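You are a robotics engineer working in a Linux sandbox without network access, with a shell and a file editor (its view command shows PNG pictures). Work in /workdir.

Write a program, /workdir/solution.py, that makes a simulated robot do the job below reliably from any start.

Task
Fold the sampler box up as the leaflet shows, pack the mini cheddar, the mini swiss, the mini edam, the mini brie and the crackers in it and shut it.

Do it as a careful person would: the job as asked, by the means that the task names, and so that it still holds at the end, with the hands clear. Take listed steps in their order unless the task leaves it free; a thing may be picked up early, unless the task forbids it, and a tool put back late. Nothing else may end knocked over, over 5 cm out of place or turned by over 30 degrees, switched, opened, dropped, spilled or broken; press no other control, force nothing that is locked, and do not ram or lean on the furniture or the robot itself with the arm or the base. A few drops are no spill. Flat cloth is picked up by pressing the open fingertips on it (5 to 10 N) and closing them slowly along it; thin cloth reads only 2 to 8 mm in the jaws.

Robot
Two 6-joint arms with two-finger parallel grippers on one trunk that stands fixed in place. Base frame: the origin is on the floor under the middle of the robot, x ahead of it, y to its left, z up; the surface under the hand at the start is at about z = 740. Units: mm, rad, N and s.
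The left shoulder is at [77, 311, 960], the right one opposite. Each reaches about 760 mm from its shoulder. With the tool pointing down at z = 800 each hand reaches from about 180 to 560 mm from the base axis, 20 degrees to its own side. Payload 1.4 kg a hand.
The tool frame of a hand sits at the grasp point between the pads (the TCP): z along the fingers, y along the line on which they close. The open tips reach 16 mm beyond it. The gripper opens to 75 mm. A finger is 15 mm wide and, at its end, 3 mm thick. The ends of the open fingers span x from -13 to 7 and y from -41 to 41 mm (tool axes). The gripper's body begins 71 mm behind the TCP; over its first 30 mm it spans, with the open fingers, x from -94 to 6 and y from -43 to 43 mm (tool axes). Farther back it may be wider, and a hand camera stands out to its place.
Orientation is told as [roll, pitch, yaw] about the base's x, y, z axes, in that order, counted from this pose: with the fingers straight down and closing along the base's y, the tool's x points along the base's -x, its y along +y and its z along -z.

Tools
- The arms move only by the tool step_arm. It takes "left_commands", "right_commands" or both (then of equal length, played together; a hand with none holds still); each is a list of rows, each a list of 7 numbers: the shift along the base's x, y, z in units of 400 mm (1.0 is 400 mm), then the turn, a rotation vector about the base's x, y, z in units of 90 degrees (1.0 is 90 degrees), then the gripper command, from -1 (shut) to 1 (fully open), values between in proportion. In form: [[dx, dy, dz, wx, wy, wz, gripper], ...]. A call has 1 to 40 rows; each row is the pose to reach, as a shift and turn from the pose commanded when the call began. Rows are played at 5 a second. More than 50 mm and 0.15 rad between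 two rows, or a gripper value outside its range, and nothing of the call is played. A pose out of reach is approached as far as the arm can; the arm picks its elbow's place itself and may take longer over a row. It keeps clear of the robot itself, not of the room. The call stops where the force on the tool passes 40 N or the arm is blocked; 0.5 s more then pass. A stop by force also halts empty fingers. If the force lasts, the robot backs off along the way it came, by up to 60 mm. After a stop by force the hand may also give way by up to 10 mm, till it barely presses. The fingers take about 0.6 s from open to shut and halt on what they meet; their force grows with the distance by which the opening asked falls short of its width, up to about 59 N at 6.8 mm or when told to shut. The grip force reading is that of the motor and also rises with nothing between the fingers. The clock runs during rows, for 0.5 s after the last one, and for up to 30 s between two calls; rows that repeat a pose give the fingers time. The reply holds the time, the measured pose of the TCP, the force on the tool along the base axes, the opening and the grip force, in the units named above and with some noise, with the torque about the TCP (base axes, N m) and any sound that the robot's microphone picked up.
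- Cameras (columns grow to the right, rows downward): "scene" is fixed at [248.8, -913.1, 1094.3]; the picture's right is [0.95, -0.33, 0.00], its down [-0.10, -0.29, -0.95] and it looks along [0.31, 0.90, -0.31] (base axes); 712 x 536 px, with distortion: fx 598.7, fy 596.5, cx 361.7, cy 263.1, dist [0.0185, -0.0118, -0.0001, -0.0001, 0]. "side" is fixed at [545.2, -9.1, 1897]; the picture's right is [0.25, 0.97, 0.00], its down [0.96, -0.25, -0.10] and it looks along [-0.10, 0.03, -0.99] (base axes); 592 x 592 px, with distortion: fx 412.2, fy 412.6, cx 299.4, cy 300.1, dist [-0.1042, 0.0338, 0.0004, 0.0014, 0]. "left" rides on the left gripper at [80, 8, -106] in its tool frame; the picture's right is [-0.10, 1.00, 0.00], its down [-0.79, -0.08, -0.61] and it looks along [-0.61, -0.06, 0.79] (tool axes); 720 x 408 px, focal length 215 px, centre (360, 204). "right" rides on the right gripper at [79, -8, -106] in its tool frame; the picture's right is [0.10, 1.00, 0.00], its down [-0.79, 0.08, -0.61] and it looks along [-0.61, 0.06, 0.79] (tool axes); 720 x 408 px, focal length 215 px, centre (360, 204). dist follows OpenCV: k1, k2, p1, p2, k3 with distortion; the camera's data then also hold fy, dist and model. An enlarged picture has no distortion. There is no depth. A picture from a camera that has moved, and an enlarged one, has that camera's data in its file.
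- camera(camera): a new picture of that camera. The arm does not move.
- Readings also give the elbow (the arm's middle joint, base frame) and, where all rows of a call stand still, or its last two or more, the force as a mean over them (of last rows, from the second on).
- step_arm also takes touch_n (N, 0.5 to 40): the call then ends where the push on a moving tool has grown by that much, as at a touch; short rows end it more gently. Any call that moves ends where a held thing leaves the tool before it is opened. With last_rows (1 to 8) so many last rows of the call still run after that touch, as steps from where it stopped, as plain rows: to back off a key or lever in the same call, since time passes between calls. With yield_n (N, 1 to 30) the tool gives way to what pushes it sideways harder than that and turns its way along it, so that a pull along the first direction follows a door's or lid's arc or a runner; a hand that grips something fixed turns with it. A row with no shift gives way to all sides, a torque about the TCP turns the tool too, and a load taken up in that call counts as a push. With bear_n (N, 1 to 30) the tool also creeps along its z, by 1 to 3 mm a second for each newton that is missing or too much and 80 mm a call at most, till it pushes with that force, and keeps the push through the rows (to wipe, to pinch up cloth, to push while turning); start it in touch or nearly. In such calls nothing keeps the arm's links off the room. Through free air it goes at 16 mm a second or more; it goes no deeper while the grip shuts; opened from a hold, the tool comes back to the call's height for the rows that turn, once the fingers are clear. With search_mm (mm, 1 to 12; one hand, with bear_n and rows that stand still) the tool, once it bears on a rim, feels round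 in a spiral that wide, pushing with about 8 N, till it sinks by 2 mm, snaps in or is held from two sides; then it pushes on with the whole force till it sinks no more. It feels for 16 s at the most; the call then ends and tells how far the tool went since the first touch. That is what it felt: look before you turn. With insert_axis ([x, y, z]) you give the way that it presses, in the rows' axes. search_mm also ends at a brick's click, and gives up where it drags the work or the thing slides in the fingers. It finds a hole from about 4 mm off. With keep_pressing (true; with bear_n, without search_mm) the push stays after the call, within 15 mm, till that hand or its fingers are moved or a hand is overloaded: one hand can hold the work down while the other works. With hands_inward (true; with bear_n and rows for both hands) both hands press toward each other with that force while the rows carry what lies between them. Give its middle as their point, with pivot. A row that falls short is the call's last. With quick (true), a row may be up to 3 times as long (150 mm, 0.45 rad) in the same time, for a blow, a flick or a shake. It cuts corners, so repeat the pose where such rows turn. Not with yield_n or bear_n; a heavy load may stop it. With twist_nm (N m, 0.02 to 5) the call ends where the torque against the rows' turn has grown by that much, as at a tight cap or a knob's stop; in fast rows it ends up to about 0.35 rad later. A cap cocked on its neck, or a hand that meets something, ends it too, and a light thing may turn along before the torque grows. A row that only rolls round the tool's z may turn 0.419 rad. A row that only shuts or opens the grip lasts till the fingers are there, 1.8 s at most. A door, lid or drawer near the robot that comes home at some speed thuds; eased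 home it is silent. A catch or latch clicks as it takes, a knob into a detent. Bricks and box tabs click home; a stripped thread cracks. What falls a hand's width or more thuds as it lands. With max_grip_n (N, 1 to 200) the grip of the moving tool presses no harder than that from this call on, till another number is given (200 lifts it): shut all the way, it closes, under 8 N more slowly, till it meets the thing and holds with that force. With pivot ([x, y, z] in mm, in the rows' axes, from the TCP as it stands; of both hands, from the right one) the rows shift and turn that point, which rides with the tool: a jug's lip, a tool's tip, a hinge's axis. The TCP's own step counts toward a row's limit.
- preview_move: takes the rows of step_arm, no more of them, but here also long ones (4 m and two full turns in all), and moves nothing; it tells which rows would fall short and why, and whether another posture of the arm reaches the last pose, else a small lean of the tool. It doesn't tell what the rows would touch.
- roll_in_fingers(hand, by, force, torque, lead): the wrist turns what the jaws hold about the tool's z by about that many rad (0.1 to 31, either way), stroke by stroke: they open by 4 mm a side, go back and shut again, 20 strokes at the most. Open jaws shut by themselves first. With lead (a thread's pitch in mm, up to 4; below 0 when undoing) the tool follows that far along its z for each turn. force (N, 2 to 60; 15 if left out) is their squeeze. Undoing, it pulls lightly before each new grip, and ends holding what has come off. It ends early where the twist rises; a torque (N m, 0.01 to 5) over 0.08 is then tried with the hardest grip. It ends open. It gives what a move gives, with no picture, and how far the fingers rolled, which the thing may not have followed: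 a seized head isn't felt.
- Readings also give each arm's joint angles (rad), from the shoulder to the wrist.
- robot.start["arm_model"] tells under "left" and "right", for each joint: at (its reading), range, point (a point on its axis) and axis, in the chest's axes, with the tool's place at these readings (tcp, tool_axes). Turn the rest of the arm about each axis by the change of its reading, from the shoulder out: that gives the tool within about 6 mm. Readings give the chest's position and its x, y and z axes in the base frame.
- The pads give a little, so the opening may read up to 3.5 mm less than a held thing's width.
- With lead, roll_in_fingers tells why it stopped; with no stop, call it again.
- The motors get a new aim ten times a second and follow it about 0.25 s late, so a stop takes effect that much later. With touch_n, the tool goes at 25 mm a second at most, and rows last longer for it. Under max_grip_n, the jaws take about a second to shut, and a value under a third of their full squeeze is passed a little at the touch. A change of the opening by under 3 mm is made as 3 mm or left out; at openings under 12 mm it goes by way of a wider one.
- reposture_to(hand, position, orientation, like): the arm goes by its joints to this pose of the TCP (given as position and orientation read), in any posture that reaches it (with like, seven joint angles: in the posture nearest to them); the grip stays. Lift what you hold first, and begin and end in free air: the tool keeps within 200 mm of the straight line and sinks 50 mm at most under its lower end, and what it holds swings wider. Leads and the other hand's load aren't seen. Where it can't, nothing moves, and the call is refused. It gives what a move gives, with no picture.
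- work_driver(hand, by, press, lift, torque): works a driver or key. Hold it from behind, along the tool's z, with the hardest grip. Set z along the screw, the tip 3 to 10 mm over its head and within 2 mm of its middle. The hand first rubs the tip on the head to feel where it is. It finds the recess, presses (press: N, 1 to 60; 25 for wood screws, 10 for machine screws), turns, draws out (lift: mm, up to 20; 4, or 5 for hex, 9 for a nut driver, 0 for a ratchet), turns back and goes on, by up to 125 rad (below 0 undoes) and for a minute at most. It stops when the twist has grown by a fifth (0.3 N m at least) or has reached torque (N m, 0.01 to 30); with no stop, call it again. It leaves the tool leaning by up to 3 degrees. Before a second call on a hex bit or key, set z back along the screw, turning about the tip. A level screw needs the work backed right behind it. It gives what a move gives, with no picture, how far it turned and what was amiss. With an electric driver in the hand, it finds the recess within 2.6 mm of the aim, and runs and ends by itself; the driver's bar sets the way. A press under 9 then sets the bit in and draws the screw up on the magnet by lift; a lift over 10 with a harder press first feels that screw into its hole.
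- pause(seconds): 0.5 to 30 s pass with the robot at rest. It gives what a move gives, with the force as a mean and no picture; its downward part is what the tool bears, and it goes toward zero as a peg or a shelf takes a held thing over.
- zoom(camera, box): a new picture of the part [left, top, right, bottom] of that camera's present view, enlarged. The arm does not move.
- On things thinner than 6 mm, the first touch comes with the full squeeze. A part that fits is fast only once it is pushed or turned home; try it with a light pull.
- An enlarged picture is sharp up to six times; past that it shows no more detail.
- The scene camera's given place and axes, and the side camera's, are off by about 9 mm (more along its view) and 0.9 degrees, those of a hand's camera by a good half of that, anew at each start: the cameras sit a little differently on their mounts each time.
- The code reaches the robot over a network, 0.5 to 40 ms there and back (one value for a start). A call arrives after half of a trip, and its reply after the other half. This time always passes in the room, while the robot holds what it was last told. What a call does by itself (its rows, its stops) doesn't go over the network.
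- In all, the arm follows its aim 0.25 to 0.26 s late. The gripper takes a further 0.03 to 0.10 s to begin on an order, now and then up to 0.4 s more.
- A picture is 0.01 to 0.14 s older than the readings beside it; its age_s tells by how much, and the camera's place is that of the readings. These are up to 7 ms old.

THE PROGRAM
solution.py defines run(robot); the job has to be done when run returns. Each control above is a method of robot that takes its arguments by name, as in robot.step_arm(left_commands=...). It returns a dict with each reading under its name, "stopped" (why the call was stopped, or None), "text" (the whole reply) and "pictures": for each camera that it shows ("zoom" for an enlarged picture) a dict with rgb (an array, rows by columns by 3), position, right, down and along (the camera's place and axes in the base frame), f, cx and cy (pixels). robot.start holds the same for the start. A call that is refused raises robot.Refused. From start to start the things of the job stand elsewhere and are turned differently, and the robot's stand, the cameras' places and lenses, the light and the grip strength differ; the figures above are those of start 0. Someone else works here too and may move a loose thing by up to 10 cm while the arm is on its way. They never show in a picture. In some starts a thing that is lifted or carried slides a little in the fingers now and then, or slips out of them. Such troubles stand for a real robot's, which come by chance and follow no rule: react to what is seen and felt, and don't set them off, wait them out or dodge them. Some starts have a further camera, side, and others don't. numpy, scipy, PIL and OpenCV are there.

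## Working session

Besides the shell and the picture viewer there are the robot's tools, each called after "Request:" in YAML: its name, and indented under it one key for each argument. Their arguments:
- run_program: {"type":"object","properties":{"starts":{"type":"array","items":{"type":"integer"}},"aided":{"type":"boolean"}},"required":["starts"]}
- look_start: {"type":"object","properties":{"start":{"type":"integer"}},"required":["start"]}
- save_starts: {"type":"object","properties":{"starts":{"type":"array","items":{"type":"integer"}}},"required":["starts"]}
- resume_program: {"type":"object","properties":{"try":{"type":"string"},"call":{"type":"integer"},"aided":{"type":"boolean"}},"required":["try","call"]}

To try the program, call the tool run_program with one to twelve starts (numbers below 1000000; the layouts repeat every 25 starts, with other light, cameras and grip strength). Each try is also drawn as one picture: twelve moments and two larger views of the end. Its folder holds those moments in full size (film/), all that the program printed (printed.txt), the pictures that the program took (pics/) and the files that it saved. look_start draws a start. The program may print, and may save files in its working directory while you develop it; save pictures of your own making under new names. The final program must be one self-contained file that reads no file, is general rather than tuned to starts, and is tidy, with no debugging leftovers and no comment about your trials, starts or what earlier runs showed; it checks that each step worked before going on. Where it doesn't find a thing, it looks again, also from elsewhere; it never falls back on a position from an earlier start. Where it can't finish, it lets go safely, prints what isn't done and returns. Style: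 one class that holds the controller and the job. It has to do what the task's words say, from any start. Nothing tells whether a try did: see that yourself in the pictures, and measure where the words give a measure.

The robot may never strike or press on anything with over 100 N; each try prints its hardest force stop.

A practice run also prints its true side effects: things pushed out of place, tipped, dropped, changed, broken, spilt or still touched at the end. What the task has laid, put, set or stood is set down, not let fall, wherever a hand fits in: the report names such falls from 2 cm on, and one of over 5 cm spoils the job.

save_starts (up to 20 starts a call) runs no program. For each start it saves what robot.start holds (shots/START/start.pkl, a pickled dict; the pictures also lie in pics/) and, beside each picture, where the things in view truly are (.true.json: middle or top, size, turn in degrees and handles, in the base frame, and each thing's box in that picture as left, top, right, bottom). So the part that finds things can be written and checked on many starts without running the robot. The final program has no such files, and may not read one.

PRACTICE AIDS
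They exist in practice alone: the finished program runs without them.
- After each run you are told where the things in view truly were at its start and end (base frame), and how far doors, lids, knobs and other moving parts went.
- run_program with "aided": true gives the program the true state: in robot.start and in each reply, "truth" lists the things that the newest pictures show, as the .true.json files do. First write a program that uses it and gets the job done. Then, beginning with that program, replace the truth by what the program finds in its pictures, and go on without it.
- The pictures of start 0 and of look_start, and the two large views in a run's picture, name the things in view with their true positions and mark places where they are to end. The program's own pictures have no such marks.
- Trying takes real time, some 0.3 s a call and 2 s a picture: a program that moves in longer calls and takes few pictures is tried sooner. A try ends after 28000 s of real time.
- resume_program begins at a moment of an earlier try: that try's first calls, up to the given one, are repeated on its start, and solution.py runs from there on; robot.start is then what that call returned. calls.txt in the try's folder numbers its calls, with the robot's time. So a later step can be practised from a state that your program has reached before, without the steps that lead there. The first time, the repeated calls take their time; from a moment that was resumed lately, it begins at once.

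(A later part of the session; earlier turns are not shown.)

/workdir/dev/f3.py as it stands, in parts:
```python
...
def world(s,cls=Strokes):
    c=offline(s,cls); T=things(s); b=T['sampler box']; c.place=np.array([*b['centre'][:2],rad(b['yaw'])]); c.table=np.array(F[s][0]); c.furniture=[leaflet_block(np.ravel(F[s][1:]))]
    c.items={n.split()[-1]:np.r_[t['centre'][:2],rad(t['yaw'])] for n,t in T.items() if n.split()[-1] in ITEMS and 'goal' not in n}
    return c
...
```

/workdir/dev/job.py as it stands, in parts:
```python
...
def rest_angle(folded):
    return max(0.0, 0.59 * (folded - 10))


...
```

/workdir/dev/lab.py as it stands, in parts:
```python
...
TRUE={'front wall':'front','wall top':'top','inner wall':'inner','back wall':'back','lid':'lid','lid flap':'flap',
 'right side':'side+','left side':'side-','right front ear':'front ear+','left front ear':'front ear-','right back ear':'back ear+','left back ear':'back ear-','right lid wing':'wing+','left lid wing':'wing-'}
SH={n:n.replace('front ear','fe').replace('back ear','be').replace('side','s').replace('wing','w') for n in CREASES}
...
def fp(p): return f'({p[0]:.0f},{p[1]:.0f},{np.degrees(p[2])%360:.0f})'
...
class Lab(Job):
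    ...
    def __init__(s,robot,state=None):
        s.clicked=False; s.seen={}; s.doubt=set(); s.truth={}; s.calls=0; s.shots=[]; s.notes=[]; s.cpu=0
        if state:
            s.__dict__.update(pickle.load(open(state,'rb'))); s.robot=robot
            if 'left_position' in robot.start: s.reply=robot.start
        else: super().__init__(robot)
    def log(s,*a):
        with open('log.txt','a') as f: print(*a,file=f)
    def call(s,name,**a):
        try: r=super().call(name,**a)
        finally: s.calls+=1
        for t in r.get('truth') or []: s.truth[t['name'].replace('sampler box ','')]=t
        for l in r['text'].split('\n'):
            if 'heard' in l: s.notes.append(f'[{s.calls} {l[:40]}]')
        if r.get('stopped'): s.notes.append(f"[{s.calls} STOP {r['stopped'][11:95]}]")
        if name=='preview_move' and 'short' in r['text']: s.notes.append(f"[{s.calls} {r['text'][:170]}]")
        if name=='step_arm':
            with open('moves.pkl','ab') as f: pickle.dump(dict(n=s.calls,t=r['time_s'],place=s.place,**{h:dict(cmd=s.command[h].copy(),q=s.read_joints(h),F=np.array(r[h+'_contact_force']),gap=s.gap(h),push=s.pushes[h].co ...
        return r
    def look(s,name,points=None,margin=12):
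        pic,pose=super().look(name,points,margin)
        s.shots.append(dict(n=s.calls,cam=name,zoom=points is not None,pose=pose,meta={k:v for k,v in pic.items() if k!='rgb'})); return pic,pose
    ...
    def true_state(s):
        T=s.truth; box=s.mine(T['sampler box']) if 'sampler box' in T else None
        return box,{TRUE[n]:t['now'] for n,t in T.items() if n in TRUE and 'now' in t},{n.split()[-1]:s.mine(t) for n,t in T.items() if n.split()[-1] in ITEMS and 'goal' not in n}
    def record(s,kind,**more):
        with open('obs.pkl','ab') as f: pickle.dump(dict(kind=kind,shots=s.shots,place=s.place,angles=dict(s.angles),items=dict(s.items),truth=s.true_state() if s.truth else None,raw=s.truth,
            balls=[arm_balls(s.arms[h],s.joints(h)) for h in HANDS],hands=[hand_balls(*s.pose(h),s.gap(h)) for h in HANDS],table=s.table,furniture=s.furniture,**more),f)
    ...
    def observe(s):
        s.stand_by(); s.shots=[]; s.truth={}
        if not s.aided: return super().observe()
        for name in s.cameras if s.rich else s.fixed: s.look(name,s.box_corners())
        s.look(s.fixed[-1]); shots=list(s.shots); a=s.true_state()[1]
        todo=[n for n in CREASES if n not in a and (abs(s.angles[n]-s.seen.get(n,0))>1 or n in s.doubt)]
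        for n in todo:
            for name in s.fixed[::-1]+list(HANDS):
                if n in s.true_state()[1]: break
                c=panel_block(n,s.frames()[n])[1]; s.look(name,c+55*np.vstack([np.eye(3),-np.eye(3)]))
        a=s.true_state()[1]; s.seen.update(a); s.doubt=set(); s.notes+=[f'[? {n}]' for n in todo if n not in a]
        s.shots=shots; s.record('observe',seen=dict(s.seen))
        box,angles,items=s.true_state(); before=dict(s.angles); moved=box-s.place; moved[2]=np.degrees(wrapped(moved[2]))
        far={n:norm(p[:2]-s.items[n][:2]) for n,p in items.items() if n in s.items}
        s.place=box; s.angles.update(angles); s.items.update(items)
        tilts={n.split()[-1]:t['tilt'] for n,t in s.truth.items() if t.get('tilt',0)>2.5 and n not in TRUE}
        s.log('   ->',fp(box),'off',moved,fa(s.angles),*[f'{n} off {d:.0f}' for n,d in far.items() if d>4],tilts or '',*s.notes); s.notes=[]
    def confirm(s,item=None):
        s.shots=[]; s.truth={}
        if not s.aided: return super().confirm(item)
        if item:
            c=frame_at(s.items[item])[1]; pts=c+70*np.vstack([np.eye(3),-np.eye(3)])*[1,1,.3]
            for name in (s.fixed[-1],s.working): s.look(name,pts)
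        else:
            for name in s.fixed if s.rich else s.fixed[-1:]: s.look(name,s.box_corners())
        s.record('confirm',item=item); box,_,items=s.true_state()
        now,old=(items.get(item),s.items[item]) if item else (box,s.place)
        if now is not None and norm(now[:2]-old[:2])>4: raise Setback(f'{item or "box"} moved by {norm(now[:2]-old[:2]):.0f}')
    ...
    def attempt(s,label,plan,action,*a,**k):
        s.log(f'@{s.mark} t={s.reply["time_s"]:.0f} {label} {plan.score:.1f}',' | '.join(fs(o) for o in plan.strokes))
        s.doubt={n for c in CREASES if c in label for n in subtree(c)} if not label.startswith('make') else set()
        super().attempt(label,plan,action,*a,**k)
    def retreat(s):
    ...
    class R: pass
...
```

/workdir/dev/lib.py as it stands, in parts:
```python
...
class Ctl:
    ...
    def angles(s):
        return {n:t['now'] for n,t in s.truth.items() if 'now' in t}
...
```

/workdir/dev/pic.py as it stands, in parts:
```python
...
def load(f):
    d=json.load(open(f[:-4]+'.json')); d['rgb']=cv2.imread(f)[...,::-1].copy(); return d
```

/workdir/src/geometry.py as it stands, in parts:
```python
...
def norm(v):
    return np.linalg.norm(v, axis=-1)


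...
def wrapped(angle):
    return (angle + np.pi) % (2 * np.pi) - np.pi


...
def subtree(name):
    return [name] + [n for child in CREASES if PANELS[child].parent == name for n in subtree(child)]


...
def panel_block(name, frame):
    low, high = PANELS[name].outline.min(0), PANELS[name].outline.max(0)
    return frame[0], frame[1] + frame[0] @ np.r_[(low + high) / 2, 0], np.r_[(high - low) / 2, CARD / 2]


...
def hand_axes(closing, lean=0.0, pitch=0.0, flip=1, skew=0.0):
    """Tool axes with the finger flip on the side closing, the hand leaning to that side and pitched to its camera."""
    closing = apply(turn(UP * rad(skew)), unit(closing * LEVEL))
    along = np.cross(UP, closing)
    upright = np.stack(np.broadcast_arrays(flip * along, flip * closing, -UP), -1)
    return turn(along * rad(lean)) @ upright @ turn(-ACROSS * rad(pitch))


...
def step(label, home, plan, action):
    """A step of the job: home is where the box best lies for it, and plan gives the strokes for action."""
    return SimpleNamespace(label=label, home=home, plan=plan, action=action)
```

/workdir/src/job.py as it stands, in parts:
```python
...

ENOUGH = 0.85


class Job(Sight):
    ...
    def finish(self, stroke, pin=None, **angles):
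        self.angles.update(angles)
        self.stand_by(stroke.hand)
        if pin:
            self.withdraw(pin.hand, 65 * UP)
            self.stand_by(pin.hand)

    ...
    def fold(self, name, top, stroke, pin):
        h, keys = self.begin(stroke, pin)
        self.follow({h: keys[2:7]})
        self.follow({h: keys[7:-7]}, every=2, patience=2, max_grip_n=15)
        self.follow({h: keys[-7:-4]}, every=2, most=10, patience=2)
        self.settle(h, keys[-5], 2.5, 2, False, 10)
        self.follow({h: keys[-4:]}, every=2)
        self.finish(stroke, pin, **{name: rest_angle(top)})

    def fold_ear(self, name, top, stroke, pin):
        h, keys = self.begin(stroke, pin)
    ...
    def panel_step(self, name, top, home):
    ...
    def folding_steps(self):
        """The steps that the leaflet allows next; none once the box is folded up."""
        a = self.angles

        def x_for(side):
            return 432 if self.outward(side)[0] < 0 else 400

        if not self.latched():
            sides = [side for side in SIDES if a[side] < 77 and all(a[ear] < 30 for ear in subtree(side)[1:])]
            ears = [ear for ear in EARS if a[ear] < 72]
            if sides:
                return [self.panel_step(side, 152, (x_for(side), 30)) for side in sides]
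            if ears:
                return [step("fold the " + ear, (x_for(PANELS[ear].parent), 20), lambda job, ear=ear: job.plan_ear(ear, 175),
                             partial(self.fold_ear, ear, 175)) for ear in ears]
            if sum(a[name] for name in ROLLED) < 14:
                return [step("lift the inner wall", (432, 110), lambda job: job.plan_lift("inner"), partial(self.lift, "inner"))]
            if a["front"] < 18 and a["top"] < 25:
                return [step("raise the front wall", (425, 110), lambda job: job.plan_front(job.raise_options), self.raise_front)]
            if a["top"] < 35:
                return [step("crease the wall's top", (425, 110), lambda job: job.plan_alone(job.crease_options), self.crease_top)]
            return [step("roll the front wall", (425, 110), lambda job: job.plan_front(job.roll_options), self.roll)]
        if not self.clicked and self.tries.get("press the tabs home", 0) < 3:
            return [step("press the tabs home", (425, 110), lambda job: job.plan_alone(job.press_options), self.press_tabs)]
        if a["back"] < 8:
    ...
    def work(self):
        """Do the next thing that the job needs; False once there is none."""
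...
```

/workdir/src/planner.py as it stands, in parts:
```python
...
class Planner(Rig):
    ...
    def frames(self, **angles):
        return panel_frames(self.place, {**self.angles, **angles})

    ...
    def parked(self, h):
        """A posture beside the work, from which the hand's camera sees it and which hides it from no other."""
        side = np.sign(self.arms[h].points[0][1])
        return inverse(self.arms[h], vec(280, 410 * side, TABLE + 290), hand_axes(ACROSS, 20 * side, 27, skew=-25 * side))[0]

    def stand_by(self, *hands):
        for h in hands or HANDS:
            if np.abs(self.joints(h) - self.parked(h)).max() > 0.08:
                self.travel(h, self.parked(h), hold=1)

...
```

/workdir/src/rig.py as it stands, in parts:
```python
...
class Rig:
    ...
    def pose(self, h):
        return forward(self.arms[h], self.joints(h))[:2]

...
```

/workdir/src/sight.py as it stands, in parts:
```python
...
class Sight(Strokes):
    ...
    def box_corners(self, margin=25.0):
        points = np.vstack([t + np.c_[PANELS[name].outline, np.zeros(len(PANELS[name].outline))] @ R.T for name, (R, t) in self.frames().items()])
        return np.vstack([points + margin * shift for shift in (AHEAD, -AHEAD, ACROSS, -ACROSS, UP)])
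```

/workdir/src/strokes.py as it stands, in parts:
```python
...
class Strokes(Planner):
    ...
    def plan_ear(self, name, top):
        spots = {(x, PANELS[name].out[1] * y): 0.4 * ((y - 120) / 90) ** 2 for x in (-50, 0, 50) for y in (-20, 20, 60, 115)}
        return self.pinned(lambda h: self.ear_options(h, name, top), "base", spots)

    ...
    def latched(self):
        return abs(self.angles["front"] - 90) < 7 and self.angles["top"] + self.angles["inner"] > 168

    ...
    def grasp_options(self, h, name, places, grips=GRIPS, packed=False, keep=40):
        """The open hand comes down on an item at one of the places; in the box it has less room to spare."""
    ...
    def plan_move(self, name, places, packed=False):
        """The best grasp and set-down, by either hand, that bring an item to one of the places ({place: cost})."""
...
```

```bash
cd /workdir; python - <<'E'
p='src/planner.py'; s=open(p).read()
s=s.replace("vec(280, 410 * side, TABLE + 290), hand_axes(ACROSS, 20 * side, 27, skew=-25 * side))[0]","vec(280, 390 * side, TABLE + 280), hand_axes(ACROSS, 7 * side, 33, skew=-18 * side))[0]")
open(p,'w').write(s)
p='src/job.py'; s=open(p).read()
s=s.replace('''        self.finish(stroke, pin, **{name: rest_angle(top)})

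    def fold_ear''','''        self.finish(stroke, pin, **{**dict.fromkeys(subtree(name), EARS_SPLAYED), name: rest_angle(top)})

    def fold_ear''').replace("ENOUGH = 0.85\n","ENOUGH = 0.85\nEARS_SPLAYED = -28.0\n")
open(p,'w').write(s)
p='dev/lab.py'; s=open(p).read()
s=s.replace("c=panel_block(n,s.frames()[n])[1]; s.look(name,c+55*np.vstack([np.eye(3),-np.eye(3)]))","R,c,hf=panel_block(n,s.frames()[n]); s.look(name,c+((hf+22)*np.array(list(product((1,-1),repeat=3))))@R.T)")
s=s.replace("for name in s.fixed[::-1]+list(HANDS):","for name in s.fixed[::-1]:")
open(p,'w').write(s)
E
python dev/park.py | tail -1; cat dev/dry.py dev/par.sh; python - <<'E'
import json
for c in ('side','scene','left','right'):
    t=json.load(open(f'/workdir/shots/22/pics/000_{c}.true.json')); t=t if isinstance(t,list) else t.get('things',t)
    print(c,[x['name'].replace('sampler box ','') for x in t])
E
```

```text
[-35.3 -15.2 110.6  68.9  60.4 -47. ]
"""Dry run of the decision logic with ideal outcomes."""
from f3 import *
from lab import *
class Dry(Job):
    def observe(s): pass
    def attempt(s,label,plan,action,*a,most=4):
        s.out.append(f'{label.replace("the ","").replace("make way to","→")[:22]} {plan.margin:.1f}' if plan.margin<ENOUGH or 'aside' in label or label[:4] in('move','fetc') else ('→' if label[:4]=='make' else label[0]))
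        s.tries[label]=s.tries.get(label,0)+1
        if s.tries[label]>most: raise Stuck(label)
        if not plan.strokes: raise Setback(label)
        f=getattr(action,'func',action).__name__; a=(*getattr(action,'args',()),*a); A=s.angles
        if f=='lift': A[a[0]]=22
        if f in('fold','fold_ear'): A[a[0]]=rest_angle(a[1]) if f=='fold' else 88
        if f=='fold' and a[0] in SIDES: A.update({e:-35 for e in subtree(a[0])[1:]})
        if f=='roll': A.update({'front':90,'top':80,'inner':100,'side+':89,'side-':89})
        if f=='prop': A.update(back=14)
        if f=='swing': A.update(back=31)
        if f=='shut': A.update(back=90,lid=90)
        if f=='shift': s.place=a[0]
        if f=='fetch': s.items[a[0]]=plan.strokes[0].pick['goal']
        if f=='carry': s.items[a[0]]=plan.strokes[1].pick['place']
    def retreat(s): pass
if __name__=='__main__':
  for k in map(int,sys.argv[1:]):
    c=world(k,Dry); c.out=[]; t=time.time()
    try: c.loop()
    except Stuck as e: c.out.append('STUCK '+str(e))
    print(k,'%.0fs'%(time.time()-t),len(c.out),' '.join(o if len(o)==1 else f'[{o}]' for o in c.out),flush=True)
#!/bin/bash
# par.sh script args... : split args over two processes
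export OMP_NUM_THREADS=1 OPENBLAS_NUM_THREADS=1
s=$1; shift; a=(); b=(); i=0
for x in "$@"; do if (( i++ % 2 )); then b+=($x); else a+=($x); fi; done
timeout 560 python $s "${a[@]}" > /tmp/a.txt 2>/tmp/a.err & timeout 560 python $s "${b[@]}" > /tmp/b.txt 2>/tmp/b.err; wait
cat /tmp/a.txt /tmp/b.txt | ${SORT:-sort -s -n -k1,1} | cut -c1-${W:-420}; tail -n 6 /tmp/a.err; cmp -s /tmp/a.err /tmp/b.err || tail -n 4 /tmp/b.err
side ['sampler box', 'mini cheddar', 'inside', 'mini swiss', 'mini edam', 'mini brie', 'crackers', 'right front ear', 'right side', 'front wall', 'wall top', 'inner wall', 'lid flap', 'right back ear', 'left front ear', 'left side']
scene ['sampler box', 'mini cheddar', 'inside', 'mini swiss', 'mini edam', 'mini brie', 'crackers', 'right front ear', 'right side', 'front wall', 'wall top', 'inner wall', 'lid flap', 'right back ear', 'left front ear', 'left side']
left ['sampler box', 'mini cheddar', 'inside', 'mini swiss', 'mini edam', 'mini brie', 'crackers', 'right front ear', 'right side', 'front wall', 'wall top', 'inner wall', 'lid flap', 'right back ear', 'left front ear', 'left side']
right ['sampler box', 'mini cheddar', 'inside', 'mini swiss', 'mini edam', 'mini brie', 'crackers', 'right front ear', 'right side', 'front wall', 'wall top', 'inner wall', 'lid flap', 'right back ear', 'left front ear', 'left side']
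```

```bash
cd /workdir
python - <<'E'
p='dev/lab.py'; s=open(p).read()
a=s.index("    def observe(s):"); b=s.index("    def confirm")
s=s[:a]+'''    def stand_by(s,*hands):
        if s.place is not None and s.seen is not None and s.aided and s.pose(s.working)[0][2]<TABLE+230: s.call('camera',camera=s.fixed[-1])
        super().stand_by(*hands)
    def observe(s):
        s.stand_by(); s.shots=[]; s.truth={}
        if not s.aided: return super().observe()
        if s.seen is None: s.seen=dict.fromkeys(CREASES,0.)
        for name in s.cameras if s.rich else s.fixed: s.look(name,s.box_corners())
        s.look(s.fixed[-1]); s.record('observe',seen=dict(s.seen))
        box,_,items=s.true_state(); moved=box-s.place; moved[2]=np.degrees(wrapped(moved[2]))
        far={n:norm(p[:2]-s.items[n][:2]) for n,p in items.items() if n in s.items}
        news={n:v for n,v in s.seen.items() if abs(v-s.told.get(n,0))>2.5}; s.told.update(news)
        s.place=box; s.angles.update(s.seen); s.items.update(items)
        tilts={n.split()[-1]:t['tilt'] for n,t in s.truth.items() if t.get('tilt',0)>2.5 and n not in TRUE}
        s.log('   ->',fp(box),*(['off',moved] if np.abs(moved).max()>2.5 else []),*[f'{SH[n]}={v:.0f}' for n,v in news.items()],*[f'{n} off {d:.0f}' for n,d in far.items() if d>4],tilts or '',*s.notes); s.notes=[]
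'''+s[b:]
s=s.replace("s.seen={}; s.doubt=set();","s.seen=None; s.told={};")
s=s.replace("        s.doubt={n for c in CREASES if c in label for n in subtree(c)} if not label.startswith('make') else set()\n","")
s=s.replace('''        for l in r['text'].split('\\n'):''','''        if s.seen is not None and r.get('truth'): s.seen.update({TRUE[n]:t['now'] for t in r['truth'] for n in [t['name'].replace('sampler box ','')] if n in TRUE and 'now' in t})
        for l in r['text'].split('\\n'):''')
s=s.replace("s.record('confirm',item=item)","s.record('confirm',item=item,seen=dict(s.seen))")
s=s.replace("            if 'left_position' in robot.start: s.reply=robot.start","            if 'left_position' in robot.start: s.reply=robot.start\n            if s.seen is None and s.place is not None: s.seen=dict(s.angles)")
open(p,'w').write(s)
p='dev/dry.py'; s=open(p).read()
s=s.replace("        if f=='lift': A[a[0]]=22\n","        if f=='lift': A[a[0]]=22\n        if f=='raise_front': A.update(front=37,top=0,inner=17)\n        if f=='crease_top': A.update(front=28,top=52,inner=11)\n        if f=='press_tabs': s.clicked=True\n")
open(p,'w').write(s)
E
cd dev; ./par.sh dry.py $(seq 0 24)
```

```text
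0 20s 35 l f [move swiss 3.1] [move cheddar 4.9] → l f f f → f f → l r c r p l f l f l f r f → p [fetch edam 4.5] p p [move brie 2.5] p p s
1 14s 35 l f [move crackers 3.9] [move swiss 4.2] → l f f f → f f → l r c r p l f l f l f r f → p p p [fetch brie 2.7] [move brie 2.5] p p s
2 15s 34 l f [move crackers 5.2] → l f f f → f f → l r c r p l f l f l f r f → p p [fetch swiss 1.8] p [move brie 1.3] p p s
3 16s 35 l f [move swiss 2.5] [move cheddar 5.0] → l f f f → f f [move brie 2.6] → l r c r p l f l f l f r f → p [move edam 2.0] p p p p s
4 17s 34 l f [move cheddar 2.4] → l f f f → f f → l r c r p l f l f l f r f → p p [move swiss 4.8] p [move brie 4.7] p p s
5 14s 33 l f → l f f f → f f [move cheddar 5.0] → l r c r p l f l f l f r f → [move crackers 1.5] p p p p p s
6 16s 35 l f → l f f f [move swiss 4.3] → f f → l r c r p l f l f l f r f → [move crackers 1.5] p [fetch edam 3.1] p p [move brie 1.7] p p s
7 12s 34 l f → l f f f → f f [move edam 5.2] → l r c r p l f l f l f r f → p p p [move brie 2.5] p [move cheddar 1.9] p s
8 20s 35 l f → l f → f f → f f [move edam 3.0] [move cheddar 3.5] → l r c r p l f l f l f r f → p p p [move brie 3.9] p p s
9 12s 34 l f → l f f f → f f [move edam 5.2] → l r c r p l f l f l f r f → p p [move swiss 4.2] p [fetch brie 3.5] p p s
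10 15s 33 l f → l f f f [move crackers 2.6] → f f → l r c r p l f l f l f r f → p p p p [move cheddar 2.4] p s
11 16s 36 l f → l f f f → f f [move brie 4.8] → l r c r p l f l f l f r f → [fetch crackers 4.6] [move crackers 1.0] p [move edam 2.5] p [move swiss 3.6] p p p s
12 17s 33 l f [move crackers 4.7] [move swiss 3.1] → l f f f → f f → l r c r p l f l f l f r f → p p p p p s
13 16s 36 l f [move swiss 4.6] → l f f f → f f [move edam 5.2] [move cheddar 2.6] → l r c r p l f l f l f r f → p p p [fetch brie 3.3] [move brie 2.5] p p s
14 15s 33 l f → l f f f → f f [move cheddar 4.1] → l r c r p l f l f l f r f → p [fetch edam 3.3] p p p p s
15 17s 34 l f [move swiss 4.5] → l f f f → f f → l → r c r p l f l f l f r f → p p p [fetch brie 4.8] p p s
16 15s 37 l f → l f f → f f → f [move cheddar 5.0] → l r c r p l f l f l f r f → [fetch crackers 2.9] [fetch crackers 4.8] p [fetch edam 4.2] p [fetch swiss 3.9] p p p s
17 14s 34 l f [move edam 2.6] → l f f f [move brie 4.1] → f f → l r c r p l f l f l f r f → p p [move swiss 4.7] p p p s
18 15s 35 l f → l f f f [move crackers 2.6] → f f → l r c r p l f l f l f r f → p p [move swiss 3.9] p [move brie 4.8] p [move cheddar 2.0] p s
19 13s 34 l f → l f f f → f f [move edam 4.8] → l r c r p l f l f l f r f → p p [move swiss 3.4] p [move brie 2.5] p p s
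20 15s 34 l f [move swiss 5.4] → l f f f → f f → l r c r p l f l f l f r f → p [fetch edam 3.5] p p [move brie 1.3] p p s
21 16s 35 l f → l f f f [move swiss 2.6] → f f → l r c r p l f l f l f r f → [move crackers 2.0] p [move edam 2.3] p p [fetch brie 3.0] p p s
22 25s 35 l f [move edam 5.2] [move cheddar 2.6] [→ lift side+ 0.6] l f → f f → f f → l r c r p l f l f l f r f → p p p [move brie 1.9] p p s
23 16s 35 l f [move edam 2.3] [move swiss 5.2] → l f f f → f f → l r c r p l f l f l f r f → [fetch crackers 3.5] p p p [fetch brie 3.8] p p s
24 31s 10 l f [move edam 4.3] [fetch brie 4.8] [fetch brie 6.2] [fetch brie 4.9] [fetch brie 5.1] [fetch brie 4.4] [fetch brie 2.4] [STUCK fetch the brie]
```

```bash
cd /workdir; python - <<'E'
p='src/job.py'; s=open(p).read()
a=s.index("        if not self.latched():\n            sides"); b=s.index('            if sum(a[name] for name in ROLLED) < 14')
s=s[:a]+'''        sides = [side for side in SIDES if a[side] < 77 and all(a[ear] < 30 for ear in subtree(side)[1:])]
        if sides:
            return [self.panel_step(side, 152, (x_for(side), 30)) for side in sides]
        ears = [ear for ear in EARS if a[ear] < 72]
        if ears:
            return [step("fold the " + ear, (x_for(PANELS[ear].parent), 20), lambda job, ear=ear: job.plan_ear(ear, 175),
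                         partial(self.fold_ear, ear, 175)) for ear in ears]
        if not self.latched():
'''+s[b:]
open(p,'w').write(s)
E
cd dev; cat > d3.py <<'E'
from dry import *
class D(Dry):
    def relocate(s,name,places):
        print(name,'at',fp(s.items[name]),len(places),'places',sorted({(int(p[0]),int(p[1])) for p in places}),'margin',s.plan_move(name,places).margin,{n:fp(p) for n,p in s.items.items()},fp(s.place),s.table.ravel())
        for h in HANDS: print('   ',h,[(o.pick['grip'].tolist(),round(float(o.margin),1)) for o in s.grasp_options(h,name,{tuple(s.items[name]):0})][:6])
        super().relocate(name,places)
c=world(24,D); c.out=[]
for i in range(5): c.work()
E
python d3.py | cut -c1-420
```

```text
edam at (360,285,144) 104 places [(252, -529), (255, -613), (293, -673), (308, -467), (329, 431), (381, -682), (411, 414), (424, -545), (431, -634), (474, -579), (476, -674), (478, 436), (524, -613)] margin 4.32659937217866 {'cheddar': '(598,275,114)', 'swiss': '(339,-575,293)', 'edam': '(360,285,144)', 'brie': '(564,154,97)', 'crackers': '(543,-467,201)'} (364,-15,198) [ 202. -744.  920.  504.]
    left [([-1.0, 0.0], 4.3), ([-1.0, -15.0], 4.2), ([-1.0, 15.0], 3.3), ([-1.0, 28.0], 2.7), ([-1.0, 38.0], 2.3), ([-1.0, -30.0], 2.1)]
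    right []
brie at (564,154,97) 80 places [(252, -529), (255, -613), (293, -673), (308, -467), (381, -682), (424, -545), (431, -634), (474, -579), (476, -674), (524, -613)] margin -inf {'cheddar': '(598,275,114)', 'swiss': '(339,-575,293)', 'edam': '(412,414,108)', 'brie': '(564,154,97)', 'crackers': '(543,-467,201)'} (364,-15,198) [ 202. -744.  920.  504.]
    left [([-1.0, 28.0], 4.1), ([1.0, -15.0], 2.1), ([-1.0, 15.0], 1.9), ([1.0, 0.0], 1.5), ([-1.0, 38.0], 3.9), ([-1.0, 47.0], 0.8)]
    right []
brie at (516,168,97) 80 places [(252, -529), (255, -613), (293, -673), (308, -467), (381, -682), (424, -545), (431, -634), (474, -579), (476, -674), (524, -613)] margin -inf {'cheddar': '(598,275,114)', 'swiss': '(339,-575,293)', 'edam': '(412,414,108)', 'brie': '(516,168,97)', 'crackers': '(543,-467,201)'} (364,-15,198) [ 202. -744.  920.  504.]
    left [([-1.0, 0.0], 3.2), ([-1.0, 15.0], 4.8), ([1.0, -15.0], 2.3), ([-1.0, 28.0], 4.6), ([1.0, 0.0], 1.5), ([1.0, -30.0], 2.4)]
    right []
```

```bash
cd /workdir; ls; wc -l src/*.py dev/*.py
```

```text
dev
pics
runs
shots
solution.py
src
start0
   419 src/geometry.py
   425 src/job.py
   155 src/planner.py
   198 src/rig.py
   116 src/sight.py
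   414 src/strokes.py
   176 src/vision.py
    20 dev/band.py
   601 dev/core.py
     9 dev/crop.py
    15 dev/d2.py
     8 dev/d3.py
    31 dev/dry.py
    36 dev/errmodel.py
    22 dev/errmodel2.py
   106 dev/exp.py
    28 dev/f2.py
    19 dev/f3.py
     6 dev/f4.py
    35 dev/feas.py
    14 dev/geo.py
    54 dev/handfit.py
    26 dev/ident.py
    29 dev/jc.py
   514 dev/job.py
   143 dev/lab.py
    27 dev/lay.py
    92 dev/lib.py
    52 dev/model.py
    17 dev/montage.py
    10 dev/mv.py
   115 dev/pack.py
    20 dev/park.py
     3 dev/pic.py
   236 dev/plan.py
    21 dev/rect.py
     5 dev/t1.py
    14 dev/t2.py
     7 dev/t3.py
    11 dev/t4.py
    31 dev/t5.py
    15 dev/t6.py
     9 dev/t7.py
     8 dev/t8.py
    10 dev/t_cal.py
    15 dev/t_core.py
    10 dev/t_edge.py
     8 dev/t_g4.py
    30 dev/t_guard.py
    30 dev/t_guard2.py
    24 dev/t_guard3.py
     9 dev/t_plan.py
    16 dev/t_tips.py
     6 dev/tb.py
    14 dev/tips.py
     9 dev/tl.py
    12 dev/truths.py
   164 dev/vision.py
    27 dev/why.py
  4696 total
```

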